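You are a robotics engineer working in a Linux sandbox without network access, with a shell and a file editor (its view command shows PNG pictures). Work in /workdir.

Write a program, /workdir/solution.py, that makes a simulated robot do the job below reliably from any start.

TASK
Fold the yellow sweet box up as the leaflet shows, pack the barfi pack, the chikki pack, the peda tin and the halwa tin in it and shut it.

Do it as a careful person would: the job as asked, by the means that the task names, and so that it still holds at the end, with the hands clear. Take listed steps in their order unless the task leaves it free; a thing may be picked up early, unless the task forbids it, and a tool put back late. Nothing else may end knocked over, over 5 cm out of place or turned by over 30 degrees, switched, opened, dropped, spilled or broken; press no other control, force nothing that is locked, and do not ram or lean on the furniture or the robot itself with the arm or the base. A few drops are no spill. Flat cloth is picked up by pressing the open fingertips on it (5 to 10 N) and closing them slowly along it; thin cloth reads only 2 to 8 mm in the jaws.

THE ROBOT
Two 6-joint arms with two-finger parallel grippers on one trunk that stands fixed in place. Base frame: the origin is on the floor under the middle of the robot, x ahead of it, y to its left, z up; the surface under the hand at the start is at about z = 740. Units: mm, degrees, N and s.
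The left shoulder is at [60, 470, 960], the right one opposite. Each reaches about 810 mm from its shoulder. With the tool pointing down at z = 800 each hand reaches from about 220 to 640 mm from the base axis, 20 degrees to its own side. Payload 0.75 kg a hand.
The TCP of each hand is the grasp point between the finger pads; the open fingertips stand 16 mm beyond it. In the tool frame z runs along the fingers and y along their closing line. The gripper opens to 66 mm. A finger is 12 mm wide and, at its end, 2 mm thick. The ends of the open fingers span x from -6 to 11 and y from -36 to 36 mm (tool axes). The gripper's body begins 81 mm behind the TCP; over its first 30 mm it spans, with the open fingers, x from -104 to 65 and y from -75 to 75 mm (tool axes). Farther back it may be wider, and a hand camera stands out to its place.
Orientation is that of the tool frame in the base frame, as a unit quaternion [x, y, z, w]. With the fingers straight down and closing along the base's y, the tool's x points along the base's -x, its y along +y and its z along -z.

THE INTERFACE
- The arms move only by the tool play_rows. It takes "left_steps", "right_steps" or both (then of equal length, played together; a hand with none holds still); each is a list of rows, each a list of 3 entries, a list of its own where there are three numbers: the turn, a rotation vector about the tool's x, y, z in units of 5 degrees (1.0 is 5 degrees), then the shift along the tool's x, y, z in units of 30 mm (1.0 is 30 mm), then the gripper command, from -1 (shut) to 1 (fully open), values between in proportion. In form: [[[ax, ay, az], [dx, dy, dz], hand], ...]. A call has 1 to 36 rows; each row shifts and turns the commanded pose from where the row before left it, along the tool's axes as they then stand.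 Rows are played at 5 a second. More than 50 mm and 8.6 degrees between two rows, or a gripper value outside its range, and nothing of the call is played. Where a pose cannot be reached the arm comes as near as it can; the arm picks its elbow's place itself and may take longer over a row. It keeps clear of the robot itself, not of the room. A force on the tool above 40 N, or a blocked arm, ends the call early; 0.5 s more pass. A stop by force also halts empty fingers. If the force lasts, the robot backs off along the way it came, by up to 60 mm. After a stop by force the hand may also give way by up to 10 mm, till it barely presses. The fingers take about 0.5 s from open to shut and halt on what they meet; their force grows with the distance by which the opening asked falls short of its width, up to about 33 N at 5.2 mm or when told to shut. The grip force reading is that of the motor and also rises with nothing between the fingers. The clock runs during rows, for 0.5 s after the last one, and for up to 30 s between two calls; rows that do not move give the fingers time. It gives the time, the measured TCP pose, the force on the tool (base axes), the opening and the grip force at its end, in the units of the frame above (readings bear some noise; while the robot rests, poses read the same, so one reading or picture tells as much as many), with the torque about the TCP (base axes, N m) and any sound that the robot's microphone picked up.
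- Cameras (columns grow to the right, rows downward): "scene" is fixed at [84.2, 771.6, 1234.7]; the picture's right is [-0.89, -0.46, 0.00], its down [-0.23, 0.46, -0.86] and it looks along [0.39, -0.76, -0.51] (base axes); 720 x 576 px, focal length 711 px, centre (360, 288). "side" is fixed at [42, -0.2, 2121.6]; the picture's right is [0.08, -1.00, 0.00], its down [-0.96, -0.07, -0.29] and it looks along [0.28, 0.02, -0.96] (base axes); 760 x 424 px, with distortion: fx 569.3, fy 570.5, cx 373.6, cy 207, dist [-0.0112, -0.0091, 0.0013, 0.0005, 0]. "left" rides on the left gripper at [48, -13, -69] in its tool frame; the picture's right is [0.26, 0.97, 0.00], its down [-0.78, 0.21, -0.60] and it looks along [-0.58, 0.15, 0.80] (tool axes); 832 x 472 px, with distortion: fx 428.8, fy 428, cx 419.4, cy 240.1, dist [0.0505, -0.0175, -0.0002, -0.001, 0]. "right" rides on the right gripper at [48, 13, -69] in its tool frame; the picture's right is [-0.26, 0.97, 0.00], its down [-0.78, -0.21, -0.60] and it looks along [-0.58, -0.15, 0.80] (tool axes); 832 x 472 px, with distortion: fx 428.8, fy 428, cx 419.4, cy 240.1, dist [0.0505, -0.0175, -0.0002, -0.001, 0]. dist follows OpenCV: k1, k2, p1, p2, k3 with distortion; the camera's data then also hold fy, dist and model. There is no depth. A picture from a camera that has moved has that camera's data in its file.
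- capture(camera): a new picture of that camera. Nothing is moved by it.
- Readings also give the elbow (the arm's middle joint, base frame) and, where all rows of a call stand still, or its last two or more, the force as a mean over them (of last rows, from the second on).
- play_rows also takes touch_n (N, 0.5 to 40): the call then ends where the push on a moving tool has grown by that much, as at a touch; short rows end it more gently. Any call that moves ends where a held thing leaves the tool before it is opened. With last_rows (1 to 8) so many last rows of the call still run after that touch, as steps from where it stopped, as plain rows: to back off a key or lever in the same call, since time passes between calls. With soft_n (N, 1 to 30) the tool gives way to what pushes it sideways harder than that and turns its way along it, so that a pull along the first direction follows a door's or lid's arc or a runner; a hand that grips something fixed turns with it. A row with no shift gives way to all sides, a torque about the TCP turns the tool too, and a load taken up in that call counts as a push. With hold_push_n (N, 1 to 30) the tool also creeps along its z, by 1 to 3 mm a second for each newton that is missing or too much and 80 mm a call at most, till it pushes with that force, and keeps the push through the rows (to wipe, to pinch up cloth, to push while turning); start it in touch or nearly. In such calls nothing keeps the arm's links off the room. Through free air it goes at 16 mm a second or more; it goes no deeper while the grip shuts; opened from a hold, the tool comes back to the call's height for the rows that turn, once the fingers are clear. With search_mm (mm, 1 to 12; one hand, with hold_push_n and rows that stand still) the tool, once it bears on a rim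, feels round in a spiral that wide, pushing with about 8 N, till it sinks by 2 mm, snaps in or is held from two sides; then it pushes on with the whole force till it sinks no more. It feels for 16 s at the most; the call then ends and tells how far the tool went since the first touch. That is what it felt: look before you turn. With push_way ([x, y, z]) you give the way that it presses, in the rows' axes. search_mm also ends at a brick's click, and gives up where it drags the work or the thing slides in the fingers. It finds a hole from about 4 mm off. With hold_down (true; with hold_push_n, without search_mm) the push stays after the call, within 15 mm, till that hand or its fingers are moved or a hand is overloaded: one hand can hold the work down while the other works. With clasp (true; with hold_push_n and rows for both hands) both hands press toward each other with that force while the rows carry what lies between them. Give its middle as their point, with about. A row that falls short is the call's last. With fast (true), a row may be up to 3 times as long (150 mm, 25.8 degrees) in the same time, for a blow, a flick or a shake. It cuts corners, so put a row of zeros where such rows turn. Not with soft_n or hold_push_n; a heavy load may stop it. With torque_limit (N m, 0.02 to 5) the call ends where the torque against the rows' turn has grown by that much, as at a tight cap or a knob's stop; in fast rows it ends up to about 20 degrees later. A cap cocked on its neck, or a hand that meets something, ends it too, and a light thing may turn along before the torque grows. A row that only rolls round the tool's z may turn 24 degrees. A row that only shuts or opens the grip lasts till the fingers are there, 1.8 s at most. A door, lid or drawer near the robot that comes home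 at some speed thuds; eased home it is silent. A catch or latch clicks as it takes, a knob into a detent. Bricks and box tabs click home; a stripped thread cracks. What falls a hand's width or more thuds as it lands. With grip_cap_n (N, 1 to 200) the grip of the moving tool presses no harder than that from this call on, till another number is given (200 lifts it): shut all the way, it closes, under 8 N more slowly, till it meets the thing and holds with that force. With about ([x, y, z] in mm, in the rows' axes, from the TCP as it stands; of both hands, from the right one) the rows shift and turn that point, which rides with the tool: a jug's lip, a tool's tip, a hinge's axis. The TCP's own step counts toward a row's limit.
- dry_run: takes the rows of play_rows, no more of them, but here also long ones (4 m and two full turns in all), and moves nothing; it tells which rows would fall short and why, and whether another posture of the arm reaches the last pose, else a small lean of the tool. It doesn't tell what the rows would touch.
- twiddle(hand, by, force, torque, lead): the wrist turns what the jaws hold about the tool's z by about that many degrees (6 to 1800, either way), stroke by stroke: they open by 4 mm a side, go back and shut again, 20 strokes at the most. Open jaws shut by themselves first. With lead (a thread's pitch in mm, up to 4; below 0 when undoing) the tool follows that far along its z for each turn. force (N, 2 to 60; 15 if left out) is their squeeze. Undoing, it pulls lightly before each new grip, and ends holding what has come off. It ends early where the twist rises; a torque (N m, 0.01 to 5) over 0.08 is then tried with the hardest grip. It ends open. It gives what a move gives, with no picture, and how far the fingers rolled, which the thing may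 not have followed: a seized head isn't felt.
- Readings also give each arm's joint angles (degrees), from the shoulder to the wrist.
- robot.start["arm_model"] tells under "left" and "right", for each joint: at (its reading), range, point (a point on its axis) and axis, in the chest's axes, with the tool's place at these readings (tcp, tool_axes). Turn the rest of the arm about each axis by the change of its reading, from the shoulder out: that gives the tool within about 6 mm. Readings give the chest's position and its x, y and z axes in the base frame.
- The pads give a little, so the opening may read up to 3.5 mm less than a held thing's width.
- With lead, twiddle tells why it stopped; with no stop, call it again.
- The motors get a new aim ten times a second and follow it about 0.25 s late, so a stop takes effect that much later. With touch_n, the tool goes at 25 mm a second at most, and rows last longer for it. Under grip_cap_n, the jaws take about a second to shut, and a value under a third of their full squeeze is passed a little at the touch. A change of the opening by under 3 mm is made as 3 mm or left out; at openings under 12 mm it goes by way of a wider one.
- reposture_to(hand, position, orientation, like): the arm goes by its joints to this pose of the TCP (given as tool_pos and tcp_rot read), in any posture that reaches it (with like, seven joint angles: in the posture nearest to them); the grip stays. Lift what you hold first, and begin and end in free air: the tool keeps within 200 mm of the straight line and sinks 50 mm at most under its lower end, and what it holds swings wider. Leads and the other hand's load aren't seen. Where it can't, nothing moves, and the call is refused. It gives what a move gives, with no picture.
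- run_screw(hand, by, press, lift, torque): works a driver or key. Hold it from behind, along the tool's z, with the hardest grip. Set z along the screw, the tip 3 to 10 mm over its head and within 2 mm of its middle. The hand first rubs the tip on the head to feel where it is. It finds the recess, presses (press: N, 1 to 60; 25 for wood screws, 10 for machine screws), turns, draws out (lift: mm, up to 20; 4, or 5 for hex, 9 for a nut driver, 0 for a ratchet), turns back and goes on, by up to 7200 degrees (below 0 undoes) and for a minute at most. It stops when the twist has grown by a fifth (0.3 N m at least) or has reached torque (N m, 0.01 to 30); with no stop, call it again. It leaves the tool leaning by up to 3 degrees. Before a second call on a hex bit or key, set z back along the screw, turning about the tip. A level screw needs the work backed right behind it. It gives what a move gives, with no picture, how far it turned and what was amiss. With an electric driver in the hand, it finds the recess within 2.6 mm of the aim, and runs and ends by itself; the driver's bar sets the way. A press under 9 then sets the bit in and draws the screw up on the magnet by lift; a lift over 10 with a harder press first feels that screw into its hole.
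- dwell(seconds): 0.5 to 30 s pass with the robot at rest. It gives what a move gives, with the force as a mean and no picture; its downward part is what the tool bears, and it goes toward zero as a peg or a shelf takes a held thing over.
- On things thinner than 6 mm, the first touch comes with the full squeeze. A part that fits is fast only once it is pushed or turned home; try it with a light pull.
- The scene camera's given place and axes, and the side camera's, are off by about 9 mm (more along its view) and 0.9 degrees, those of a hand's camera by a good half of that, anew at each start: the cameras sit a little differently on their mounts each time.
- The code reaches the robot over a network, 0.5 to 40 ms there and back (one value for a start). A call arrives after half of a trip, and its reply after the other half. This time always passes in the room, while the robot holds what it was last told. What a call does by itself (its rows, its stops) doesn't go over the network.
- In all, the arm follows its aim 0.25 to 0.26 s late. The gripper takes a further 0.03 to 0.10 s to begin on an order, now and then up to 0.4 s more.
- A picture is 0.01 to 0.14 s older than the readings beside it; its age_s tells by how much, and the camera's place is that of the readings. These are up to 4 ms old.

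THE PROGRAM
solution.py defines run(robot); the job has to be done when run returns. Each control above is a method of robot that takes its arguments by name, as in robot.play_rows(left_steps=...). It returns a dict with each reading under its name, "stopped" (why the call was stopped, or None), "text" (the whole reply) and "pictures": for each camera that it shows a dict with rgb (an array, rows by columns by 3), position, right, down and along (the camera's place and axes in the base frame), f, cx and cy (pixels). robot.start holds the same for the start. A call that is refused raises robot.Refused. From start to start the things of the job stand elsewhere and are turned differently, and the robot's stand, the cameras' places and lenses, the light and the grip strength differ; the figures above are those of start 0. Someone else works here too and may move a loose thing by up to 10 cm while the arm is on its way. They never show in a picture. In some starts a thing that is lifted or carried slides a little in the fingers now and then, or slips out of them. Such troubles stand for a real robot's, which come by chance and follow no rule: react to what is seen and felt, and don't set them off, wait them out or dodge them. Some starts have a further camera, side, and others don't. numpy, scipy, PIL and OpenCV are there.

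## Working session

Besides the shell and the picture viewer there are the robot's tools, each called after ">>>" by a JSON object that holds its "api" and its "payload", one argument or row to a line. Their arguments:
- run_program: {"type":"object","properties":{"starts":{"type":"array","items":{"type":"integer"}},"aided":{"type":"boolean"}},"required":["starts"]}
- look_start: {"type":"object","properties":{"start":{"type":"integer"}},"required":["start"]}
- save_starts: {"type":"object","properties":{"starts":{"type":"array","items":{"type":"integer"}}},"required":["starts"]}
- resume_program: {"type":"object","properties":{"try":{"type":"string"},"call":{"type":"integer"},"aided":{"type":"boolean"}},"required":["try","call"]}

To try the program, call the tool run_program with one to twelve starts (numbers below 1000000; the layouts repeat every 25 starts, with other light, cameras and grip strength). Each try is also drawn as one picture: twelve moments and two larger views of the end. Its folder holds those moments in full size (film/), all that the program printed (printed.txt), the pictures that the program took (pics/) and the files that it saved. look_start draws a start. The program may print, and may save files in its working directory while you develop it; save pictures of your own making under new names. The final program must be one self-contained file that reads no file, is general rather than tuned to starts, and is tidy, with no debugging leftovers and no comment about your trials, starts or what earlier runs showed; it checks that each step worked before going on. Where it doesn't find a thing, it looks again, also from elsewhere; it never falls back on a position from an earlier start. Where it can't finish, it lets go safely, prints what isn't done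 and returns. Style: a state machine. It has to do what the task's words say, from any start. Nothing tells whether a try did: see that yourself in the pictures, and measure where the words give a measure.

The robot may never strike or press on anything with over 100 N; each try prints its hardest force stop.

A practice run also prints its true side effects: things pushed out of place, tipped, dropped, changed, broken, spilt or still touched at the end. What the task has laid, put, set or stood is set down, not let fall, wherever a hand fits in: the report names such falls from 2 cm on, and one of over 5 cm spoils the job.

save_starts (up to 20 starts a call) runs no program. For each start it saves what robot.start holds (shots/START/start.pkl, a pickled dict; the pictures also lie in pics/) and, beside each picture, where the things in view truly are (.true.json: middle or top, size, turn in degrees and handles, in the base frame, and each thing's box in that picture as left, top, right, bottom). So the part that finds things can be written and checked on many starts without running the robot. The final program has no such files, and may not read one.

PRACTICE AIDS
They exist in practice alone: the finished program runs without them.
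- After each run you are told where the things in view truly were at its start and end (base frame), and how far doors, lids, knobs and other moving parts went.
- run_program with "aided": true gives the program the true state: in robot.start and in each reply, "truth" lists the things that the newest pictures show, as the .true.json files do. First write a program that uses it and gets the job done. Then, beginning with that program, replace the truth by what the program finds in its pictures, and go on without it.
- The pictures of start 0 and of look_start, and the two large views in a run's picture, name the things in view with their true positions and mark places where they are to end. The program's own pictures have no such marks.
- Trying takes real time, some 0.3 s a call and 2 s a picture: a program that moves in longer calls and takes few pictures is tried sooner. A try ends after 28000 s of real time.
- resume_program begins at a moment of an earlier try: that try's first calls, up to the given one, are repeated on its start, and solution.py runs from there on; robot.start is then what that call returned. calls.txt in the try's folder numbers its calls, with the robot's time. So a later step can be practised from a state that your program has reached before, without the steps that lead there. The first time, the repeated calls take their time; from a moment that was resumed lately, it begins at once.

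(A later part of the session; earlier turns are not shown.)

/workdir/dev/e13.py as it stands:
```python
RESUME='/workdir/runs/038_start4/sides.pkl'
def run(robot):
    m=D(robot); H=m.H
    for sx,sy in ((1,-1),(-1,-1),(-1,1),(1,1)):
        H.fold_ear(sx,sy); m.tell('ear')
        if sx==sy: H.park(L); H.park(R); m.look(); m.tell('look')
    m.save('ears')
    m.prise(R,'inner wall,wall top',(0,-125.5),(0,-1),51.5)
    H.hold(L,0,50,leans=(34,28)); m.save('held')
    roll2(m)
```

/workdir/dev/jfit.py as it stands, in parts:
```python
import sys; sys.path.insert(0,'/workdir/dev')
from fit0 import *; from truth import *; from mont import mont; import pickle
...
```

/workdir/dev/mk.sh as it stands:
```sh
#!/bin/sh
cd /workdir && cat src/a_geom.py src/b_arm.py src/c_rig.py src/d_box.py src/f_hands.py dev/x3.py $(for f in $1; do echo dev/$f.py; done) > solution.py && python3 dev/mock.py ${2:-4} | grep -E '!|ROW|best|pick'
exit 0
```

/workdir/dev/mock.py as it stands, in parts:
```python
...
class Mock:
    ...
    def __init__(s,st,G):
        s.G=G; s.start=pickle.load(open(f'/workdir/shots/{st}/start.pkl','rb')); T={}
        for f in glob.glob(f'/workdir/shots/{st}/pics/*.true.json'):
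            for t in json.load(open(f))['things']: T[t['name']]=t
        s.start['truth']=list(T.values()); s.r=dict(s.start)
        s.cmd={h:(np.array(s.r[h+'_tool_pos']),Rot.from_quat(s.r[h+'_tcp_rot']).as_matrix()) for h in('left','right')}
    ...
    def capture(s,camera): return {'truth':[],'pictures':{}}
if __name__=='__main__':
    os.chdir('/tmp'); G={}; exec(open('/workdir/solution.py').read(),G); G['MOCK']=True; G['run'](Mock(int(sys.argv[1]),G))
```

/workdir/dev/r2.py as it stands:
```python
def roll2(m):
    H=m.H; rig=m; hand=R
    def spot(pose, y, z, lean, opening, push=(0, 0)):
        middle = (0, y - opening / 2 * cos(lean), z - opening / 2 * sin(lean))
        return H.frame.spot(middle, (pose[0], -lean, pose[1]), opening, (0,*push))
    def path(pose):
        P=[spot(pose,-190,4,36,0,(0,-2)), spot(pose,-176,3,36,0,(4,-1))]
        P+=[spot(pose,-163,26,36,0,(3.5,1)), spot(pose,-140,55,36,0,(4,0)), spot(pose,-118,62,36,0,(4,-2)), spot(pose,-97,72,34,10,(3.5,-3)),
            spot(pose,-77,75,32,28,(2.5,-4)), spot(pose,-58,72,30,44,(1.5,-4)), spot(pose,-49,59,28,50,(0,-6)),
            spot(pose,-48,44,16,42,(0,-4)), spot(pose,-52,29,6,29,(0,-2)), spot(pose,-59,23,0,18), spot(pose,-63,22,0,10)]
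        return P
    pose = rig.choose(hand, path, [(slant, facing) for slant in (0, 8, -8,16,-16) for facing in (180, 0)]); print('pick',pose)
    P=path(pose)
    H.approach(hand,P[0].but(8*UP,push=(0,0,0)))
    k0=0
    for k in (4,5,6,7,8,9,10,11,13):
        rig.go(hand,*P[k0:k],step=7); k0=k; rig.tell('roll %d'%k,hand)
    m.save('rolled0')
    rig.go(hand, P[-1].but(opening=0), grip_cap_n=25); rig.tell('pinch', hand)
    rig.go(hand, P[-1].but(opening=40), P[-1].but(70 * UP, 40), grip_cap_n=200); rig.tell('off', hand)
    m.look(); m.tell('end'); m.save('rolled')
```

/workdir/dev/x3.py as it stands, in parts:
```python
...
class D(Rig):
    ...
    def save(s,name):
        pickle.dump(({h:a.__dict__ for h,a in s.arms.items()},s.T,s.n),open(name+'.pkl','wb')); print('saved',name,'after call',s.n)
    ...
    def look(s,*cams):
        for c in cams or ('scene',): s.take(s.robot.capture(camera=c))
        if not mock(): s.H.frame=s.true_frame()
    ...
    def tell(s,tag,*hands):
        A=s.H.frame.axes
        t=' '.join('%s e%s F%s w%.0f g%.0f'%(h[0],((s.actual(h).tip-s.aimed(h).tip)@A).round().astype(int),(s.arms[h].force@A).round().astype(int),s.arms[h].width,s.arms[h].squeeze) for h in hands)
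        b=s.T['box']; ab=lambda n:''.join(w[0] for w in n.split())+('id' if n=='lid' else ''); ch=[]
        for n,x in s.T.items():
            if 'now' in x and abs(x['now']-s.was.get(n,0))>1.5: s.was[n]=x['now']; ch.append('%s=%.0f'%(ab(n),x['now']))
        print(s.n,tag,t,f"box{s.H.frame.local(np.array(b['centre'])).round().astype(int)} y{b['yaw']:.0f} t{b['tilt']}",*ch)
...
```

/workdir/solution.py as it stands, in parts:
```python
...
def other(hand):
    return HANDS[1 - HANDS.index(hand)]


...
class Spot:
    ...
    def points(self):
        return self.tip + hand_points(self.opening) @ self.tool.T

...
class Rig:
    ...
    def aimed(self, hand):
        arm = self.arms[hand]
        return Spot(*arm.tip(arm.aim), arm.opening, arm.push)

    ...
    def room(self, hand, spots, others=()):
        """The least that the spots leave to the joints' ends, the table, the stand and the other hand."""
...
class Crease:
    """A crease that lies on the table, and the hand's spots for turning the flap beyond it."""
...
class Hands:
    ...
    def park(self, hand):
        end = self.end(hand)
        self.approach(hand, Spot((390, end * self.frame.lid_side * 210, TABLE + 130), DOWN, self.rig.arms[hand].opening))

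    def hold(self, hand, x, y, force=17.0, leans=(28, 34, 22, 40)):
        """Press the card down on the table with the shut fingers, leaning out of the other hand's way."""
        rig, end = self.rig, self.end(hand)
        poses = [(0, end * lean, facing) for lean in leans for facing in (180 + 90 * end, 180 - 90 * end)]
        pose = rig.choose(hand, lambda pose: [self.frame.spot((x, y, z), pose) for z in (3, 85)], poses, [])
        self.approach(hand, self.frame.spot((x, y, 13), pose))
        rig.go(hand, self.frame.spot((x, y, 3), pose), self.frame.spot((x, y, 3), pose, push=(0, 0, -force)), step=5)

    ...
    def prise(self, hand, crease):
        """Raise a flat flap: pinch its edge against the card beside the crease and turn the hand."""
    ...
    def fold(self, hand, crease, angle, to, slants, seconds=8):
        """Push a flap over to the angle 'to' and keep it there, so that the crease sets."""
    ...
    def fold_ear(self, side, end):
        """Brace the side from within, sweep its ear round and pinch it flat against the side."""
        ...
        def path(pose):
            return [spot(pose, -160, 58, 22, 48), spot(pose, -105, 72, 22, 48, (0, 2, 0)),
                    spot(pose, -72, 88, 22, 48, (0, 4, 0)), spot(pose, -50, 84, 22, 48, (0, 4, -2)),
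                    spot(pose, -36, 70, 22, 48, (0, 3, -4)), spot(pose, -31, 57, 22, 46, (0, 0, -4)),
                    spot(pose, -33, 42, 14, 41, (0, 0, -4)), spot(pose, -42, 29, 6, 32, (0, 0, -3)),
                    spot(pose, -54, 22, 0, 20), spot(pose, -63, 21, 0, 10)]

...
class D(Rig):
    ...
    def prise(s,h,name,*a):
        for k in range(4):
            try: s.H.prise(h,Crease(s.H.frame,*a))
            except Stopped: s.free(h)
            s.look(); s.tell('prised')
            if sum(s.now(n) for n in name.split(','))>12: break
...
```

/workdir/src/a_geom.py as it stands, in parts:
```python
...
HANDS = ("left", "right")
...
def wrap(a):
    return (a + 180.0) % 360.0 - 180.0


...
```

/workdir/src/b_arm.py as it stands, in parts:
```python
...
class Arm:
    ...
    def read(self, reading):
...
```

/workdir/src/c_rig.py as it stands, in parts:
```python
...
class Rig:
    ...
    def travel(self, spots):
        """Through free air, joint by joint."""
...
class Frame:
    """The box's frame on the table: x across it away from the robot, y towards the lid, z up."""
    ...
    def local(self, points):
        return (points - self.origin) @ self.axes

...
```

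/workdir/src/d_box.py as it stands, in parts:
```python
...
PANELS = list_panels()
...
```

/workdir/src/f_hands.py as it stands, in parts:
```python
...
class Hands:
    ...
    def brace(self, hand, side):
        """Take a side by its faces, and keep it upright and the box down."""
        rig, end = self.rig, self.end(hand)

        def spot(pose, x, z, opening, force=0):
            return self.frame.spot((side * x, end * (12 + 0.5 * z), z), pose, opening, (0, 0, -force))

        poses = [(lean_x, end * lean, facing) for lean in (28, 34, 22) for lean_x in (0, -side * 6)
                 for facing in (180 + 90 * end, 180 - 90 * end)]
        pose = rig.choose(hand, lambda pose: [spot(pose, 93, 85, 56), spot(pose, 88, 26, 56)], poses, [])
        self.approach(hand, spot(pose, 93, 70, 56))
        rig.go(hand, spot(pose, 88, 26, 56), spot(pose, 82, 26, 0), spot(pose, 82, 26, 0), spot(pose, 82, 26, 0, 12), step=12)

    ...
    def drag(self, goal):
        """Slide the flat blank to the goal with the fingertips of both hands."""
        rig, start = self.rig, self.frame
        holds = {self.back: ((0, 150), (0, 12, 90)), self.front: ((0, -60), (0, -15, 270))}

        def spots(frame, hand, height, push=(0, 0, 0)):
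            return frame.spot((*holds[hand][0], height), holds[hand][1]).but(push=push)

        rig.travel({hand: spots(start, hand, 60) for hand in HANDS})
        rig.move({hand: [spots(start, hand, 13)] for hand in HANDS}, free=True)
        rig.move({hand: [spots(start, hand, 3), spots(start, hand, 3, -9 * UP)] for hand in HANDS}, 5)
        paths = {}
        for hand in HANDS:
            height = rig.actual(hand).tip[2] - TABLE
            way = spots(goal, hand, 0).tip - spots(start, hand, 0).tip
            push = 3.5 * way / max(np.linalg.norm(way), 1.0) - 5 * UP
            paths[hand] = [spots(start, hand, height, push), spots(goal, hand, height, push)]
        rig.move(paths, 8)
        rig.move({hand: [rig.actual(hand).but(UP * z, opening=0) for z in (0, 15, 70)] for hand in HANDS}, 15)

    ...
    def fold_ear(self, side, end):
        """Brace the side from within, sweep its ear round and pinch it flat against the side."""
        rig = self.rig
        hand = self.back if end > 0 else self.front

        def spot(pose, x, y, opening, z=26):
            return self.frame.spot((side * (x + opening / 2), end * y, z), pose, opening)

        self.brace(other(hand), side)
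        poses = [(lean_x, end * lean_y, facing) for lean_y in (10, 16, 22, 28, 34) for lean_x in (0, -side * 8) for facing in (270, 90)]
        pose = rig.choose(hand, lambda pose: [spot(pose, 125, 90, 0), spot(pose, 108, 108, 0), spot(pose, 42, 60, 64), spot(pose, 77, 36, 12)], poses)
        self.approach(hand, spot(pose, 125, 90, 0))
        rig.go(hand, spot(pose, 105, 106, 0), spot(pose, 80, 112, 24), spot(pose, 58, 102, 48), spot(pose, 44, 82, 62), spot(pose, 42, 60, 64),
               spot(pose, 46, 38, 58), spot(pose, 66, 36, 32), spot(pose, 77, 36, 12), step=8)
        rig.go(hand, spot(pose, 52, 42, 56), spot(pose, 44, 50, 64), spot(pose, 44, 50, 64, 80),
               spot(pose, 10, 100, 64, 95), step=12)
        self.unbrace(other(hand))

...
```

>>> {"api": "resume_program", "payload": {
  "try": "038_start4",
  "call": 57,
  "aided": true
}}

```text
start 4: the program ran to its end; ended at 169 s after 15 calls; force stops 0; side effects: none; picture: runs/040_start4/film.png
truly, at the start (base frame, mm): yellow sweet box middle [381.0, -28.0, 741.0], turned 13.0 degrees; barfi pack middle [377.0, -422.0, 751.0], turned -134.0 degrees; yellow sweet box inside top [381.0, -26.0, 743.0], turned 13.0 degrees; chikki pack middle [495.0, -452.0, 750.0], turned -146.0 degrees; peda tin middle [536.0, 279.0, 751.0], turned -115.0 degrees; halwa tin middle [580.0, 379.0, 751.0], turned -88.0 degrees; yellow sweet box lid middle [338.0, 157.0, 741.0], turned to -0.0 degrees (shut 90.0, open 0.0); yellow sweet box back wall middle [359.0, 67.0, 741.0], turned to -0.0 degrees (shut 90.0, open 0.0); yellow sweet box left lid wing middle [243.0, 137.0, 741.0], turned to 0.0 degrees (shut 90.0, open 0.0); yellow sweet box left front ear middle [300.0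, -147.0, 741.0], turned to -0.0 degrees (shut 90.0, open 0.0); yellow sweet box left back ear middle [255.0, 42.0, 741.0], turned to 0.0 degrees (shut 90.0, open 0.0); yellow sweet box lid flap middle [318.0, 242.0, 741.0], turned to 0.0 degrees (shut 90.0, open 0.0); yellow sweet box front wall middle [404.0, -122.0, 741.0], turned to -0.0 degrees (shut 90.0, open 0.0); yellow sweet box right lid wing middle [431.0, 182.0, 741.0], turned to 0.0 degrees (shut 90.0, open 0.0); yellow sweet box wall top middle [410.0, -150.0, 741.0], turned to -0.0 degrees (shut 90.0, open 0.0); yellow sweet box inner wall middle [417.0, -178.0, 741.0], turned to -0.0 degrees (shut 90.0, open 0.0)
truly, at the end (base frame, mm): yellow sweet box middle [392.0, -67.0, 742.0], turned 0.0 degrees; barfi pack middle [377.0, -422.0, 751.0], turned -134.0 degrees; yellow sweet box inside top [392.0, -65.0, 743.0], turned 0.0 degrees; chikki pack middle [495.0, -452.0, 750.0], turned -146.0 degrees; peda tin middle [536.0, 279.0, 751.0], turned -115.0 degrees; halwa tin middle [580.0, 379.0, 751.0], turned -88.0 degrees; yellow sweet box right back ear middle [488.0, 26.0, 767.0], turned to -31.4 degrees (shut 90.0, open 0.0); yellow sweet box right front ear middle [471.0, -164.0, 767.0], turned to 4.1 degrees (shut 90.0, open 0.0); yellow sweet box right side middle [473.0, -67.0, 767.0], turned to 91.6 degrees (shut 90.0, open 0.0); yellow sweet box front wall middle [392.0, -164.0, 742.0], turned to -0.0 degrees (shut 90.0, open 0.0); yellow sweet box wall top middle [392.0, -193.0, 742.0], turned to 0.3 degrees (shut 90.0, open 0.0); yellow sweet box back wall middle [392.0, 30.0, 741.0], turned to 0.0 degrees (shut 90.0, open 0.0); yellow sweet box inner wall middle [392.0, -221.0, 742.0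], turned to 0.3 degrees (shut 90.0, open 0.0); yellow sweet box left front ear middle [303.0, -164.0, 766.0], turned to -11.4 degrees (shut 90.0, open 0.0); yellow sweet box right lid wing middle [488.0, 126.0, 742.0], turned to 0.3 degrees (shut 90.0, open 0.0); yellow sweet box lid middle [392.0, 122.0, 741.0], turned to 0.0 degrees (shut 90.0, open 0.0)
truly, parts that move: yellow sweet box lid turns from 90 (shut) to 0 (open) degrees: -0 at the start, -0.3 to -0 on the way, 0 at the end; yellow sweet box back wall turns from 90 (shut) to 0 (open) degrees: -0 at the start, -0 to 0.4 on the way, 0 at the end; yellow sweet box left lid wing turns from 90 (shut) to 0 (open) degrees: 0 at the start, 0 to 0.1 on the way, 0.1 at the end; yellow sweet box left front ear turns from 90 (shut) to 0 (open) degrees: -0 at the start, -11.5 to -0 on the way, -11.4 at the end; yellow sweet box left back ear turns from 90 (shut) to 0 (open) degrees: 0 at the start, -11.4 to 0 on the way, -11.4 at the end; yellow sweet box lid flap turns from 90 (shut) to 0 (open) degrees: 0 at the start, 0 to 0 on the way, 0 at the end; yellow sweet box front wall turns from 90 (shut) to 0 (open) degrees: -0 at the start, -0.5 to 0.8 on the way, -0 at the end; yellow sweet box right lid wing turns from 90 (shut) to 0 (open) degrees: 0 at the start, 0 to 0.3 on the way, 0.3 at the end
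(0, -28, 270)
63  r e[ 0  0 -2] F[ 9  4 -4] w0 g20 l e[ 0  2 -1] F[-1  1 19] w2 g26 box[ 6 -2  1] y1 t0 lfe=-12 lbe=-12 rfe=-7 rbe=-32 ls=86 rs=98
64  r e[ 4 -1 -1] F[11  4 -5] w24 g0 l e[ 0  2 -1] F[-1  2 20] w2 g25 box[ 6 -2  1] y1 t0 rfe=14
65  r e[ 13 -12   0] F[13  2 -5] w47 g0 l e[-2  1 -1] F[-2  4 22] w2 g25 box[1 2 2] y-2 t0 rfe=15
66  r e[ 22 -29  -1] F[ -2 -14   7] w62 g0 l e[-3  2 -1] F[-2  2 22] w3 g26 box[-1  5  2] y-4 t0
67  r e[ 28 -36   1] F[ -2 -13   6] w61 g0 l e[-3  2 -1] F[-3  4 22] w3 g25 box[-1  5  2] y-4 t0 rfe=17
68  r e[ 33 -38   2] F[ -3 -14   6] w58 g0 l e[-3  2 -1] F[-2  3 24] w3 g25 box[-1  6  2] y-5 t0
69  r e[ 21 -30   1] F[ -9 -17  10] w32 g1 l e[ 0  4 -1] F[-4  6 23] w2 g25 box[1 6 1] y-3 t0 rfe=15 rs=96
70  r e[ 20 -28   0] F[ -8 -15   8] w12 g1 l e[ 3  6 -1] F[-3  4 22] w2 g25 box[6 4 1] y1 t0
72 ear  box[ 1 -1  2] y0 t0 rfe=4 rs=92
```

```bash
cd /workdir; python3 - <<'E'
p='src/f_hands.py'; s=open(p).read()
s=s.replace("""[(lean_x, end * lean, facing) for lean in (28, 34, 22) for lean_x in (0, -side * 6)
                 for facing in (180 + 90 * end, 180 - 90 * end)]""","""[(side * 9, end * lean, facing) for lean in (28, 34, 22) for facing in (180 + 90 * end, 180 - 90 * end)]""")
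s=s.replace("spot(pose, 88, 26, 56), spot(pose, 82, 26, 0), spot(pose, 82, 26, 0), spot(pose, 82, 26, 0, 12)","spot(pose, 86, 26, 56), spot(pose, 83, 26, 0), spot(pose, 83, 26, 0), spot(pose, 86, 26, 0, 12)")
s=s.replace("spot(pose, 105, 106, 0), spot(pose, 80, 112, 24), spot(pose, 58, 102, 48), spot(pose, 44, 82, 62)","spot(pose, 105, 102, 0), spot(pose, 80, 107, 24), spot(pose, 58, 100, 48), spot(pose, 44, 82, 62)")
open(p,'w').write(s)
E
dev/mk.sh "r2 e13"
```

```text
  !call 60 hands 122 table 49 margin -4 x 324 go brace
  !call 61 hands 100 table 49 margin -4 x 327 approach fold_ear
  !call 62 hands 73 table 49 margin -4 x 415 go approach
  !call 63 hands 27 table 49 margin -4 x 390 go fold_ear
  !call 64 hands 29 table 49 margin -4 x 358 go fold_ear
  !call 65 hands 111 table 49 margin -4 x 358 go unbrace
pick (0, 180)
```

>>> {"api": "resume_program", "payload": {
  "try": "038_start4",
  "call": 57,
  "aided": true
}}

```text
start 4: the program crashed; ended at 146 s after 3 calls; force stops 0; side effects: sweet box right side is still touched; picture: runs/041_start4/film.png
truly, at the start (base frame, mm): yellow sweet box middle [381.0, -28.0, 741.0], turned 13.0 degrees; barfi pack middle [377.0, -422.0, 751.0], turned -134.0 degrees; yellow sweet box inside top [381.0, -26.0, 743.0], turned 13.0 degrees; chikki pack middle [495.0, -452.0, 750.0], turned -146.0 degrees; peda tin middle [536.0, 279.0, 751.0], turned -115.0 degrees; halwa tin middle [580.0, 379.0, 751.0], turned -88.0 degrees; yellow sweet box lid middle [338.0, 157.0, 741.0], turned to -0.0 degrees (shut 90.0, open 0.0); yellow sweet box back wall middle [359.0, 67.0, 741.0], turned to -0.0 degrees (shut 90.0, open 0.0); yellow sweet box left lid wing middle [243.0, 137.0, 741.0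], turned to 0.0 degrees (shut 90.0, open 0.0); yellow sweet box left front ear middle [300.0, -147.0, 741.0], turned to -0.0 degrees (shut 90.0, open 0.0); yellow sweet box left back ear middle [255.0, 42.0, 741.0], turned to 0.0 degrees (shut 90.0, open 0.0); yellow sweet box lid flap middle [318.0, 242.0, 741.0], turned to 0.0 degrees (shut 90.0, open 0.0); yellow sweet box front wall middle [404.0, -122.0, 741.0], turned to -0.0 degrees (shut 90.0, open 0.0); yellow sweet box right lid wing middle [431.0, 182.0, 741.0], turned to 0.0 degrees (shut 90.0, open 0.0); yellow sweet box wall top middle [410.0, -150.0, 741.0], turned to -0.0 degrees (shut 90.0, open 0.0); yellow sweet box inner wall middle [417.0, -178.0, 741.0], turned to -0.0 degrees (shut 90.0, open 0.0)
truly, at the end (base frame, mm): yellow sweet box middle [388.0, -64.0, 741.0], turned -2.0 degrees; barfi pack middle [377.0, -422.0, 751.0], turned -134.0 degrees; yellow sweet box inside top [388.0, -62.0, 743.0], turned -2.0 degrees; chikki pack middle [495.0, -452.0, 750.0], turned -146.0 degrees; peda tin middle [536.0, 279.0, 751.0], turned -115.0 degrees; halwa tin middle [580.0, 379.0, 751.0], turned -88.0 degrees; yellow sweet box right side middle [473.0, -67.0, 767.0], turned to 82.4 degrees (shut 90.0, open 0.0); yellow sweet box right back ear middle [492.0, 25.0, 765.0], turned to -31.5 degrees (shut 90.0, open 0.0); yellow sweet box back wall middle [392.0, 34.0, 741.0], turned to 0.1 degrees (shut 90.0, open 0.0); yellow sweet box right front ear middle [484.0, -161.0, 765.0], turned to -31.4 degrees (shut 90.0, open 0.0); yellow sweet box inner wall middle [382.0, -218.0, 742.0], turned to -0.1 degrees (shut 90.0, open 0.0); yellow sweet box wall top middle [383.0, -190.0, 742.0], turned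 to -0.0 degrees (shut 90.0, open 0.0); yellow sweet box front wall middle [384.0, -161.0, 742.0], turned to 0.6 degrees (shut 90.0, open 0.0); yellow sweet box right lid wing middle [492.0, 125.0, 742.0], turned to 0.3 degrees (shut 90.0, open 0.0); yellow sweet box left front ear middle [295.0, -157.0, 767.0], turned to -11.4 degrees (shut 90.0, open 0.0); yellow sweet box left side middle [305.0, -60.0, 767.0], turned to 85.6 degrees (shut 90.0, open 0.0)
truly, parts that move: yellow sweet box lid turns from 90 (shut) to 0 (open) degrees: -0 at the start, -0.2 to -0 on the way, -0.2 at the end; yellow sweet box back wall turns from 90 (shut) to 0 (open) degrees: -0 at the start, -0 to 0.1 on the way, 0.1 at the end; yellow sweet box left lid wing turns from 90 (shut) to 0 (open) degrees: 0 at the start, 0 to 0.1 on the way, 0.1 at the end; yellow sweet box left front ear turns from 90 (shut) to 0 (open) degrees: -0 at the start, -11.5 to -0 on the way, -11.4 at the end; yellow sweet box left back ear turns from 90 (shut) to 0 (open) degrees: 0 at the start, 0 to 0 on the way, 0 at the end; yellow sweet box lid flap turns from 90 (shut) to 0 (open) degrees: 0 at the start, 0 to 0 on the way, 0 at the end; yellow sweet box front wall turns from 90 (shut) to 0 (open) degrees: -0 at the start, -0 to 0.8 on the way, 0.6 at the end; yellow sweet box right lid wing turns from 90 (shut) to 0 (open) degrees: 0 at the start, 0 to 0.3 on the way, 0.3 at the end
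  !call 60 hands 122 table 49 margin -4 x 324 go brace
60 >> ['left hand out of reach, approached as far as the arm can: row 11 (row 11: joint 2 at its end (1 is at the shoulder); short by 8.0 mm and 1.0 degrees)']
Traceback (most recent call last):
  File "solution.py", line 721, in run
    H.fold_ear(sx,sy); m.tell('ear')
    ~~~~~~~~~~^^^^^^^
  File "solution.py", line 600, in fold_ear
    self.brace(other(hand), side)
    ~~~~~~~~~~^^^^^^^^^^^^^^^^^^^
  File "solution.py", line 519, in brace
    rig.go(hand, spot(pose, 86, 26, 56), spot(pose, 83, 26, 0), spot(pose, 83, 26, 0), spot(pose, 86, 26, 0, 12), step=12)
    ~~~~~~^^^^^^^^^^^^^^^^^^^^^^^^^^^^^^^^^^^^^^^^^^^^^^^^^^^^^^^^^^^^^^^^^^^^^^^^^^^^^^^^^^^^^^^^^^^^^^^^^^^^^^^^^^^^^^^^
  File "solution.py", line 312, in go
    self.move({hand: spots}, **options)
    ~~~~~~~~~^^^^^^^^^^^^^^^^^^^^^^^^^^
  File "solution.py", line 309, in move
    self.play(self.line_steps(paths, step), free, **options)
    ~~~~~~~~~^^^^^^^^^^^^^^^^^^^^^^^^^^^^^^^^^^^^^^^^^^^^^^^
  File "solution.py", line 678, in play
    Rig.play(s,steps,free and not mock(),**o)
    ~~~~~~~~^^^^^^^^^^^^^^^^^^^^^^^^^^^^^^^^^
  File "solution.py", line 303, in play
    raise Stopped(self.reply["stopped"] or "a pose was out of reach")
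<run_path>.Stopped: a pose was out of reach
```

```bash
cd /workdir; cat > dev/lay.py <<'E'
import json,glob,numpy as np,cv2
exec(open('/workdir/src/a_geom.py').read()+open('/workdir/src/b_arm.py').read()+open('/workdir/src/c_rig.py').read()+open('/workdir/src/d_box.py').read())
def truth(st):
    T={}
    for f in glob.glob(f'/workdir/shots/{st}/pics/*.true.json'):
        for t in json.load(open(f))['things']: T[t['name'].replace('yellow sweet box','').strip() or 'box']=t
    return T
def tframe(T):
    b=T['box']; yaw=b['yaw']; s=1 if abs(yaw)<90 else -1
    return Frame(b['centre'][0],b['centre'][1],yaw if s>0 else wrap(yaw+180),s)
ITEMS={'barfi pack':38,'chikki pack':37,'peda tin':25,'halwa tin':25}
if __name__=='__main__':
  for st in range(25):
    T=truth(st); f=tframe(T); out=[]
    for y in (-60,-30,0,30):
        g=Frame(385,y*f.lid_side,0,f.lid_side); d=1e9
        for n,r in ITEMS.items():
            if n not in T: continue
            p=g.local(np.array(T[n]['centre']))[:2]
            d=min(d,min(-cv2.pointPolygonTest(np.array(P[3],'f4'),(float(p[0]),float(p[1])),True) for P in PANELS.values())-r)
        out.append(int(d))
    print(st,f.origin[:2],f.yaw,f.lid_side,out,[tuple(int(v) for v in T[n]['centre'][:2]) if n in T else None for n in ITEMS])
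E
python3 dev/lay.py
```

```text
0 [383.  48.] 24.0 1 [23, 52, 65, 35] [(463, -405), (467, -297), (728, 275), (440, 388)]
1 [462. -43.] 2.0 -1 [-15, 15, 45, 33] [(406, -399), (589, -343), (383, 247), (471, 318)]
2 [481. -45.] -2.0 1 [19, 49, 68, 42] [(458, -296), (691, -195), (585, 444), (490, 383)]
3 [423.  17.] 31.0 1 [12, 42, 39, 9] [(414, -290), (588, -298), (430, 362), (621, 384)]
4 [381. -28.] 13.0 1 [69, 58, 31, 10] [(377, -422), (495, -452), (536, 279), (580, 379)]
5 [417.  35.] -30.0 1 [25, -4, -34, -27] [(331, -398), (494, -306), (520, 356), (342, 288)]
6 [452. -90.] 28.0 1 [-9, -39, -27, -51] [(431, -435), (326, -334), (360, 347), (334, 253)]
7 [ 424. -110.] 0.0 1 [-14, -44, -32, -62] [(273, -371), (479, -457), (383, 248), (255, 262)]
8 [423. -68.] 0.0 1 [85, 55, 27, 2] [(489, -401), (600, -330), (649, 301), (472, 346)]
9 [ 457. -111.] -10.0 1 [-19, -42, -37, -52] [(644, -427), (443, -365), (435, 243), (590, 332)]
10 [ 434. -116.] 12.0 1 [11, -18, -43, -36] [(447, -443), (638, -434), (523, 320), (334, 274)]
11 [477. -68.] 22.0 1 [80, 69, 43, 21] [(383, -371), (621, -398), (543, 289), (659, 149)]
12 [398. -97.] -25.0 1 [15, -6, -34, -35] [(507, -298), (494, -445), (468, 346), (276, 226)]
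13 [408.  91.] 15.0 -1 [43, 40, 10, -19] [(348, -486), (358, -345), (390, 305), (698, 348)]
14 [407. -36.] 32.0 1 [50, 27, 16, 5] [(323, -366), (641, -400), (493, 300), (421, 371)]
15 [ 411. -100.] 25.0 1 [28, 22, -3, -28] [(260, -327), (498, -320), (269, 257), (280, 412)]
16 [392. -33.] 32.0 1 [24, 4, -25, -36] [(351, -310), (459, -300), (421, 297), (599, 259)]
17 [434.   8.] 29.0 -1 [46, 16, -13, -43] [(412, -322), (653, -400), (543, 407), (585, 283)]
18 [443. -51.] -17.0 1 [64, 68, 39, 12] [(417, -397), (536, -305), (474, 358), (597, 394)]
19 [470. -41.] 18.0 -1 [-32, -2, 28, 27] [(378, -393), (384, -482), (494, 317), (378, 230)]
20 [408. -51.] -15.0 1 [64, 44, 14, -15] [(351, -342), (542, -381), (412, 337), (623, 347)]
21 [370. -77.] 7.0 1 [29, 16, -13, -43] [(404, -307), (509, -328), (336, 309), (435, 345)]
22 [469. -41.] 5.0 -1 [28, 58, 35, 5] [(353, -371), (470, -476), (383, 290), (601, 261)]
23 [348. -36.] -27.0 1 [37, 15, 5, -5] [(401, -352), (495, -313), (483, 292), (294, 324)]
24 [435. -86.] -6.0 1 [33, 15, 9, -11] [(534, -425), (413, -314), (403, 358), (282, 283)]
```

```bash
cd /workdir; cat > dev/reach.py <<'E'
import sys,pickle
exec(open('/workdir/solution.py').read())
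MOCK=True
sys.path.insert(0,'/workdir/dev'); from mock import Mock
for gx,gy in ((385,-40),(385,-25),(385,-10),(385,5),(378,-15)):
    m=D(Mock(4,globals())); H=m.H; H.frame=Frame(gx,gy,0,1); print('goal',gx,gy)
    ch=m.choose; out=[]
    def choose(hand,f,choices,others=None):
        c=ch(hand,f,choices,others); o=[m.aimed(other(hand)).points()] if others is None else others
        out.append('%s:%s%s=%.0f'%(sys._getframe(1).f_code.co_name,hand[0],str(c).replace(' ',''),m.room(hand,f(c),o))); return c
    m.choose=choose; m.tell=lambda *a:None
    H.park(L)
    H.prise(R,Crease(H.frame,(81.6,-52),(1,0),51)); H.prise(R,Crease(H.frame,(-81.6,-52),(-1,0),51))
    H.park(R); H.hold(L,0,45)
    for sx in (-1,1): H.fold(R,Crease(H.frame,(sx*81.6,-30),(sx,0),51),20,145,(-10,-15,-20,-25,-30))
    H.park(R); H.park(L)
    for sx,sy in ((1,-1),(-1,-1),(-1,1),(1,1)):
        H.fold_ear(sx,sy)
        if sx==sy: H.park(L); H.park(R)
    H.prise(R,Crease(H.frame,(0,-125.5),(0,-1),51.5)); H.hold(L,0,50,leans=(34,28))
    print('   ',*out)
E
cat > dev/e0.py <<'E'
def run(robot): pass
E
dev/mk.sh e0; python3 dev/reach.py | grep -v '!call'
```

```text
goal 385 -40
    prise:r(-5,270)=14 prise:r(0,270)=22 hold:l(0,28,270)=37 push_up:r(-10,270)=19 push_up:r(-15,270)=16 brace:l(9,34,270)=11 fold_ear:r(0,-28,270)=22 brace:l(-9,22,270)=24 fold_ear:r(0,-34,270)=13 brace:r(-9,-22,90)=8 fold_ear:l(0,34,90)=13 brace:r(9,-28,90)=33 fold_ear:l(0,28,90)=14 prise:r(0,180)=20 hold:l(0,34,270)=23
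goal 385 -25
    prise:r(-10,270)=15 prise:r(0,270)=21 hold:l(0,28,270)=35 push_up:r(-10,270)=19 push_up:r(-20,270)=16 brace:l(9,34,270)=16 fold_ear:r(0,-28,270)=22 brace:l(-9,22,270)=21 fold_ear:r(0,-34,270)=13 brace:r(-9,-22,90)=10 fold_ear:l(0,34,90)=13 brace:r(9,-28,90)=29 fold_ear:l(0,28,90)=14 prise:r(0,180)=14 hold:l(0,34,270)=23
goal 385 -10
    prise:r(-15,270)=16 prise:r(0,270)=16 hold:l(0,28,270)=34 push_up:r(-10,270)=19 push_up:r(-25,270)=15 brace:l(9,28,270)=17 fold_ear:r(0,-28,270)=14 brace:l(-9,22,270)=19 fold_ear:r(0,-34,270)=13 brace:r(-9,-22,90)=12 fold_ear:l(0,34,90)=13 brace:r(9,-28,90)=25 fold_ear:l(0,28,90)=14 prise:r(-5,180)=14 hold:l(0,34,270)=23
goal 385 5
    prise:r(-20,270)=12 prise:r(-5,270)=17 hold:l(0,28,270)=33 push_up:r(-10,270)=19 push_up:r(-30,270)=14 brace:l(9,28,270)=21 fold_ear:r(0,-28,270)=14 brace:l(-9,22,270)=16 fold_ear:r(0,-34,270)=13 brace:r(-9,-22,90)=14 fold_ear:l(0,34,90)=13 brace:r(9,-28,90)=21 fold_ear:l(0,28,90)=14 prise:r(-10,180)=12 hold:l(0,34,270)=23
goal 378 -15
    prise:r(-10,270)=15 prise:r(0,270)=15 hold:l(0,28,270)=33 push_up:r(-15,90)=12 push_up:r(-20,270)=16 brace:l(9,28,270)=18 fold_ear:r(0,-28,270)=14 brace:l(-9,22,270)=19 fold_ear:r(8,-34,270)=18 brace:r(-9,-22,90)=10 fold_ear:l(8,34,90)=18 brace:r(9,-28,90)=29 fold_ear:l(0,28,90)=14 prise:r(0,180)=12 hold:l(0,34,270)=23
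```

```bash
cd /workdir; python3 - <<'E'
p='src/f_hands.py'; s=open(p).read()
s=s.replace("rig.travel({hand: spots(start, hand, 60) for hand in HANDS})","rig.travel({hand: spots(start, hand, 85) for hand in HANDS})").replace("for z in (0, 15, 70)]","for z in (0, 15, 85)]")
open(p,'w').write(s)
p='dev/e13.py'; s=open(p).read()
s=s.replace("H=m.H\n","H=m.H\n    goal=Frame(385,-25,0,1); H.drag(goal); H.frame=goal; m.tell('dragged'); H.park(L); H.park(R); m.look(); m.save('centred')\n")
open(p,'w').write(s)
E
dev/mk.sh "r2 e13"
```

```text
pick (0, 180)
```

>>> {"api": "resume_program", "payload": {
  "try": "038_start4",
  "call": 57,
  "aided": true
}}

```text
start 4: the program ran to its end; ended at 334 s after 73 calls; force stops 1, the hardest at 40 N; side effects: sweet box is still touched; picture: runs/042_start4/film.png
truly, at the start (base frame, mm): yellow sweet box middle [381.0, -28.0, 741.0], turned 13.0 degrees; barfi pack middle [377.0, -422.0, 751.0], turned -134.0 degrees; yellow sweet box inside top [381.0, -26.0, 743.0], turned 13.0 degrees; chikki pack middle [495.0, -452.0, 750.0], turned -146.0 degrees; peda tin middle [536.0, 279.0, 751.0], turned -115.0 degrees; halwa tin middle [580.0, 379.0, 751.0], turned -88.0 degrees; yellow sweet box lid middle [338.0, 157.0, 741.0], turned to -0.0 degrees (shut 90.0, open 0.0); yellow sweet box back wall middle [359.0, 67.0, 741.0], turned to -0.0 degrees (shut 90.0, open 0.0); yellow sweet box left lid wing middle [243.0, 137.0, 741.0], turned to 0.0 degrees (shut 90.0, open 0.0); yellow sweet box left front ear middle [300.0, -147.0, 741.0], turned to -0.0 degrees (shut 90.0, open 0.0); yellow sweet box left back ear middle [255.0, 42.0, 741.0], turned to 0.0 degrees (shut 90.0, open 0.0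); yellow sweet box lid flap middle [318.0, 242.0, 741.0], turned to 0.0 degrees (shut 90.0, open 0.0); yellow sweet box front wall middle [404.0, -122.0, 741.0], turned to -0.0 degrees (shut 90.0, open 0.0); yellow sweet box right lid wing middle [431.0, 182.0, 741.0], turned to 0.0 degrees (shut 90.0, open 0.0); yellow sweet box wall top middle [410.0, -150.0, 741.0], turned to -0.0 degrees (shut 90.0, open 0.0); yellow sweet box inner wall middle [417.0, -178.0, 741.0], turned to -0.0 degrees (shut 90.0, open 0.0)
truly, at the end (base frame, mm): yellow sweet box middle [390.0, -16.0, 741.0], turned 6.0 degrees; yellow sweet box inside top [390.0, -15.0, 743.0], turned 6.0 degrees; chikki pack middle [495.0, -452.0, 750.0], turned -146.0 degrees; peda tin middle [536.0, 279.0, 751.0], turned -115.0 degrees; halwa tin middle [580.0, 379.0, 751.0], turned -88.0 degrees; yellow sweet box back wall middle [380.0, 81.0, 742.0], turned to 0.3 degrees (shut 90.0, open 0.0); yellow sweet box inner wall middle [400.0, -111.0, 804.0], turned to 74.5 degrees (shut 90.0, open 0.0); yellow sweet box right back ear middle [435.0, 60.0, 766.0], turned to 84.1 degrees (shut 90.0, open 0.0); yellow sweet box left back ear middle [329.0, 47.0, 769.0], turned to 88.4 degrees (shut 90.0, open 0.0); yellow sweet box wall top middle [401.0, -124.0, 782.0], turned to 5.4 degrees (shut 90.0, open 0.0); yellow sweet box front wall middle [399.0, -105.0, 760.0], turned to 46.9 degrees (shut 90.0, open 0.0); yellow sweet box left front ear middle [344.0, -93.0, 769.0], turned to 83.7 degrees (shut 90.0, open 0.0); yellow sweet box right front ear middle [449.0, -79.0, 766.0], turned to 89.5 degrees (shut 90.0, open 0.0); yellow sweet box right side middle [471.0, -8.0, 767.0], turned to 91.0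 degrees (shut 90.0, open 0.0); yellow sweet box left side middle [308.0, -25.0, 767.0], turned to 86.5 degrees (shut 90.0, open 0.0); yellow sweet box lid middle [371.0, 172.0, 742.0], turned to -0.3 degrees (shut 90.0, open 0.0)
truly, parts that move: yellow sweet box lid turns from 90 (shut) to 0 (open) degrees: -0 at the start, -0.3 to 0.1 on the way, -0.3 at the end; yellow sweet box back wall turns from 90 (shut) to 0 (open) degrees: -0 at the start, -0.2 to 0.3 on the way, 0.3 at the end; yellow sweet box left lid wing turns from 90 (shut) to 0 (open) degrees: 0 at the start, 0 to 0.4 on the way, 0.4 at the end; yellow sweet box left front ear turns from 90 (shut) to 0 (open) degrees: -0 at the start, -11.5 to 159.3 on the way, 83.7 at the end; yellow sweet box left back ear turns from 90 (shut) to 0 (open) degrees: 0 at the start, -11.5 to 172 on the way, 88.4 at the end; yellow sweet box lid flap turns from 90 (shut) to 0 (open) degrees: 0 at the start, 0 to 0.3 on the way, 0.2 at the end; yellow sweet box front wall turns from 90 (shut) to 0 (open) degrees: -0 at the start, -0.6 to 90.5 on the way, 46.9 at the end; yellow sweet box right lid wing turns from 90 (shut) to 0 (open) degrees: 0 at the start, 0 to 0.6 on the way, 0.6 at the end
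62 dragged  box[ 6 -6  2] y2 t0 lfe=-12 lbe=-12 rfe=-32 rbe=-32 ls=85 rs=91
saved centred after call 65
73 ear  box[-2  3  2] y-1 t0 rfe=91 rs=81
81 ear  box[-1 13  2] y4 t0 lfe=82 ls=81
84 look  box[0 0 2] y4 t0
92 ear  box[ 1 -4  2] y2 t0 lbe=89
100 ear  box[ -2 -10   2] y6 t0 rbe=85
103 look  box[0 0 2] y6 t0
saved ears after call 103
109 >> ['stopped in row 2 (right hand): the force on the tool passed its limit at 40 N (the readings are from after the stop); the commanded pose is now the me']
111 prised  box[0 0 2] y6 t0 lfe=76 iw=19
saved held after call 115
pick (0, 180)
119 roll 4 r e[-1  1 -2] F[-1 -2 -6] w0 g20 box[-1  0  1] y6 t0 fw=17 wt=12 iw=44
120 roll 5 r e[ 1 -3 -2] F[-8 -7  3] w0 g20 box[-1  1  1] y6 t0 fw=23 wt=15 iw=57
121 roll 6 r e[ 3 -2 -1] F[-4 -6  3] w9 g0 box[-1  1  1] y6 t0 fw=39 iw=63
122 roll 7 r e[ 2 -2 -2] F[-5 -6  4] w28 g0 box[-1  1  1] y6 t0 lfe=79 fw=53 iw=68 ls=79
123 roll 8 r e[ 1 -4 -3] F[-5 -5  4] w44 g0 box[-1  1  1] y6 t0 lfe=83 fw=64 iw=75
124 roll 9 r e[ 1 -2  0] F[-4 -4  9] w50 g1 box[-1  1  1] y6 t0 lfe=90 fw=71 iw=88
125 roll 10 r e[1 1 1] F[-1 -2  7] w42 g1 box[-1  1  1] y6 t0 lfe=88 fw=76 iw=107 rfe=88 ls=89 rs=89
126 roll 11 r e[ 1  6 10] F[-5 -3 13] w32 g9 box[-1  1  1] y6 t0 lfe=90 fw=82 wt=6 iw=121 rfe=91 rs=91
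127 roll 13 r e[1 5 7] F[-8 -6  8] w17 g18 box[-1  1  1] y6 t0 fw=90 wt=17 iw=138
saved rolled0 after call 127
128 pinch r e[1 5 7] F[-7 -7 10] w16 g17 box[-1  1  1] y6 t0 wt=19
129 off r e[-1 -1 -3] F[ 0  1 -5] w40 g0 box[-1  1  1] y6 t0 lfe=84 fw=47 wt=5 iw=74 rfe=90 ls=86
130 end  box[0 0 1] y6 t0
saved rolled after call 130
```

```bash
cd /workdir; python3 - <<'E'
p='dev/r2.py'; s=open(p).read()
a=s.index("            spot(pose,-48,44"); b=s.index("        return P")
s=s[:a]+'''            spot(pose,-45,44,16,44,(1,-5)), spot(pose,-40,28,6,38,(2,-6)), spot(pose,-39,11,0,37,(1,-6)), spot(pose,-62,11,0,12,(0,-2))]
'''+s[b:]
s=s.replace("(4,5,6,7,8,9,10,11,13)","(8,10,11,12,13)").replace("grip_cap_n=25","grip_cap_n=200")
open(p,'w').write(s)
open('dev/e14.py','w').write('''RESUME='/workdir/runs/042_start4/held.pkl'
def run(robot):
    m=D(robot); H=m.H
    roll2(m)
''')
E
dev/mk.sh "r2 e14"
```

```text
pick (0, 180)
```

>>> {"api": "resume_program", "payload": {
  "try": "042_start4",
  "call": 115,
  "aided": true
}}

```text
start 4: the program crashed; ended at 330 s after 8 calls; force stops 1, the hardest at 40 N; side effects: sweet box is still touched; sweet box front is still touched; sweet box roll is still touched; sweet box inner is still touched; picture: runs/043_start4/film.png
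truly, at the start (base frame, mm): yellow sweet box middle [381.0, -28.0, 741.0], turned 13.0 degrees; barfi pack middle [377.0, -422.0, 751.0], turned -134.0 degrees; yellow sweet box inside top [381.0, -26.0, 743.0], turned 13.0 degrees; chikki pack middle [495.0, -452.0, 750.0], turned -146.0 degrees; peda tin middle [536.0, 279.0, 751.0], turned -115.0 degrees; halwa tin middle [580.0, 379.0, 751.0], turned -88.0 degrees; yellow sweet box lid middle [338.0, 157.0, 741.0], turned to -0.0 degrees (shut 90.0, open 0.0); yellow sweet box back wall middle [359.0, 67.0, 741.0], turned to -0.0 degrees (shut 90.0, open 0.0); yellow sweet box left lid wing middle [243.0, 137.0, 741.0], turned to 0.0 degrees (shut 90.0, open 0.0); yellow sweet box left front ear middle [300.0, -147.0, 741.0], turned to -0.0 degrees (shut 90.0, open 0.0); yellow sweet box left back ear middle [255.0, 42.0, 741.0], turned to 0.0 degrees (shut 90.0, open 0.0); yellow sweet box lid flap middle [318.0, 242.0, 741.0], turned to 0.0 degrees (shut 90.0, open 0.0); yellow sweet box front wall middle [404.0, -122.0, 741.0], turned to -0.0 degrees (shut 90.0, open 0.0); yellow sweet box right lid wing middle [431.0, 182.0, 741.0], turned to 0.0 degrees (shut 90.0, open 0.0); yellow sweet box wall top middle [410.0, -150.0, 741.0], turned to -0.0 degrees (shut 90.0, open 0.0); yellow sweet box inner wall middle [417.0, -178.0, 741.0], turned to -0.0 degrees (shut 90.0, open 0.0)
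truly, at the end (base frame, mm): yellow sweet box middle [390.0, -16.0, 741.0], turned 6.0 degrees; barfi pack middle [377.0, -422.0, 751.0], turned -134.0 degrees; yellow sweet box inside top [390.0, -15.0, 743.0], turned 6.0 degrees; chikki pack middle [495.0, -452.0, 750.0], turned -146.0 degrees; peda tin middle [536.0, 279.0, 751.0], turned -115.0 degrees; halwa tin middle [580.0, 379.0, 751.0], turned -88.0 degrees; yellow sweet box front wall middle [398.0, -91.0, 767.0], turned to 82.4 degrees (shut 90.0, open 0.0); yellow sweet box wall top middle [398.0, -95.0, 796.0], turned to -0.1 degrees (shut 90.0, open 0.0); yellow sweet box back wall middle [380.0, 80.0, 742.0], turned to 0.2 degrees (shut 90.0, open 0.0); yellow sweet box inner wall middle [397.0, -83.0, 821.0], turned to 35.5 degrees (shut 90.0, open 0.0); yellow sweet box left front ear middle [344.0, -90.0, 769.0], turned to 88.8 degrees (shut 90.0, open 0.0); yellow sweet box right front ear middle [450.0, -79.0, 767.0], turned to 89.2 degrees (shut 90.0, open 0.0); yellow sweet box right back ear middle [436.0, 60.0, 767.0], turned to 84.1 degrees (shut 90.0, open 0.0); yellow sweet box left back ear middle [329.0, 47.0, 768.0], turned to 88.4 degrees (shut 90.0, open 0.0); yellow sweet box right side middle [472.0, -8.0, 767.0], turned to 89.5 degrees (shut 90.0, open 0.0); yellow sweet box left side middle [308.0, -25.0, 767.0], turned to 86.9 degrees (shut 90.0, open 0.0)
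truly, parts that move: yellow sweet box lid turns from 90 (shut) to 0 (open) degrees: -0 at the start, -0.2 to 0.1 on the way, -0.2 at the end; yellow sweet box back wall turns from 90 (shut) to 0 (open) degrees: -0 at the start, -0.2 to 0.2 on the way, 0.2 at the end; yellow sweet box left lid wing turns from 90 (shut) to 0 (open) degrees: 0 at the start, 0 to 0.4 on the way, 0.4 at the end; yellow sweet box left front ear turns from 90 (shut) to 0 (open) degrees: -0 at the start, -11.5 to 159.3 on the way, 88.8 at the end; yellow sweet box left back ear turns from 90 (shut) to 0 (open) degrees: 0 at the start, -11.5 to 172 on the way, 88.4 at the end; yellow sweet box lid flap turns from 90 (shut) to 0 (open) degrees: 0 at the start, 0 to 0.3 on the way, 0.2 at the end; yellow sweet box front wall turns from 90 (shut) to 0 (open) degrees: -0 at the start, -0.6 to 86.7 on the way, 82.4 at the end; yellow sweet box right lid wing turns from 90 (shut) to 0 (open) degrees: 0 at the start, 0 to 0.6 on the way, 0.6 at the end
pick (0, 180)
119 roll 8 r e[ 0 -1 -3] F[-6 -5  4] w44 g0 box[0 1 1] y6 t0 lfe=84 lbe=88 fw=67 wt=14 iw=74 rfe=90 rbe=84 ls=79 rs=81
120 roll 10 r e[ 0  3 -1] F[-3 -4  5] w43 g1 box[0 1 1] y6 t0 lfe=89 fw=81 iw=107 ls=88 rs=87
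121 roll 11 r e[-6  4 -4] F[0 0 6] w36 g20 box[0 1 1] y6 t0 fw=87 wt=4 iw=131 ls=90 rs=90
122 roll 12 r e[-1 -4 -6] F[-8 -9  2] w38 g1 box[0 1 1] y6 t0 fw=77 wt=3 iw=65 ls=87
123 >> ['stopped in row 3 (right hand): the held thing left the tool; the commanded pose is now the measured one']
Traceback (most recent call last):
  File "solution.py", line 720, in run
    roll2(m)
    ~~~~~^^^
  File "solution.py", line 712, in roll2
    rig.go(hand,*P[k0:k],step=7); k0=k; rig.tell('roll %d'%k,hand)
    ~~~~~~^^^^^^^^^^^^^^^^^^^^^^
  File "solution.py", line 312, in go
    self.move({hand: spots}, **options)
    ~~~~~~~~~^^^^^^^^^^^^^^^^^^^^^^^^^^
  File "solution.py", line 309, in move
    self.play(self.line_steps(paths, step), free, **options)
    ~~~~~~~~~^^^^^^^^^^^^^^^^^^^^^^^^^^^^^^^^^^^^^^^^^^^^^^^
  File "solution.py", line 678, in play
    Rig.play(s,steps,free and not mock(),**o)
    ~~~~~~~~^^^^^^^^^^^^^^^^^^^^^^^^^^^^^^^^^
  File "solution.py", line 303, in play
    raise Stopped(self.reply["stopped"] or "a pose was out of reach")
<run_path>.Stopped: stopped in row 3 (right hand): the held thing left the tool; the commanded pose is now the measured one
```

```bash
cd /workdir; python3 - <<'E'
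p='dev/r2.py'; s=open(p).read()
a=s.index("            spot(pose,-45,44"); b=s.index("        return P")
s=s[:a]+'''            spot(pose,-45,44,16,43,(1,-5)), spot(pose,-44,29,6,32,(2,-6)), spot(pose,-49,15,0,26,(1,-8)), spot(pose,-55,9,0,19,(0,-8)), spot(pose,-62,9,0,12,(0,-5))]
'''+s[b:]
s=s.replace("(8,10,11,12,13)","(10,11,12,13,14)")
open(p,'w').write(s)
E
dev/mk.sh "r2 e14"
```

```text
pick (0, 180)
```

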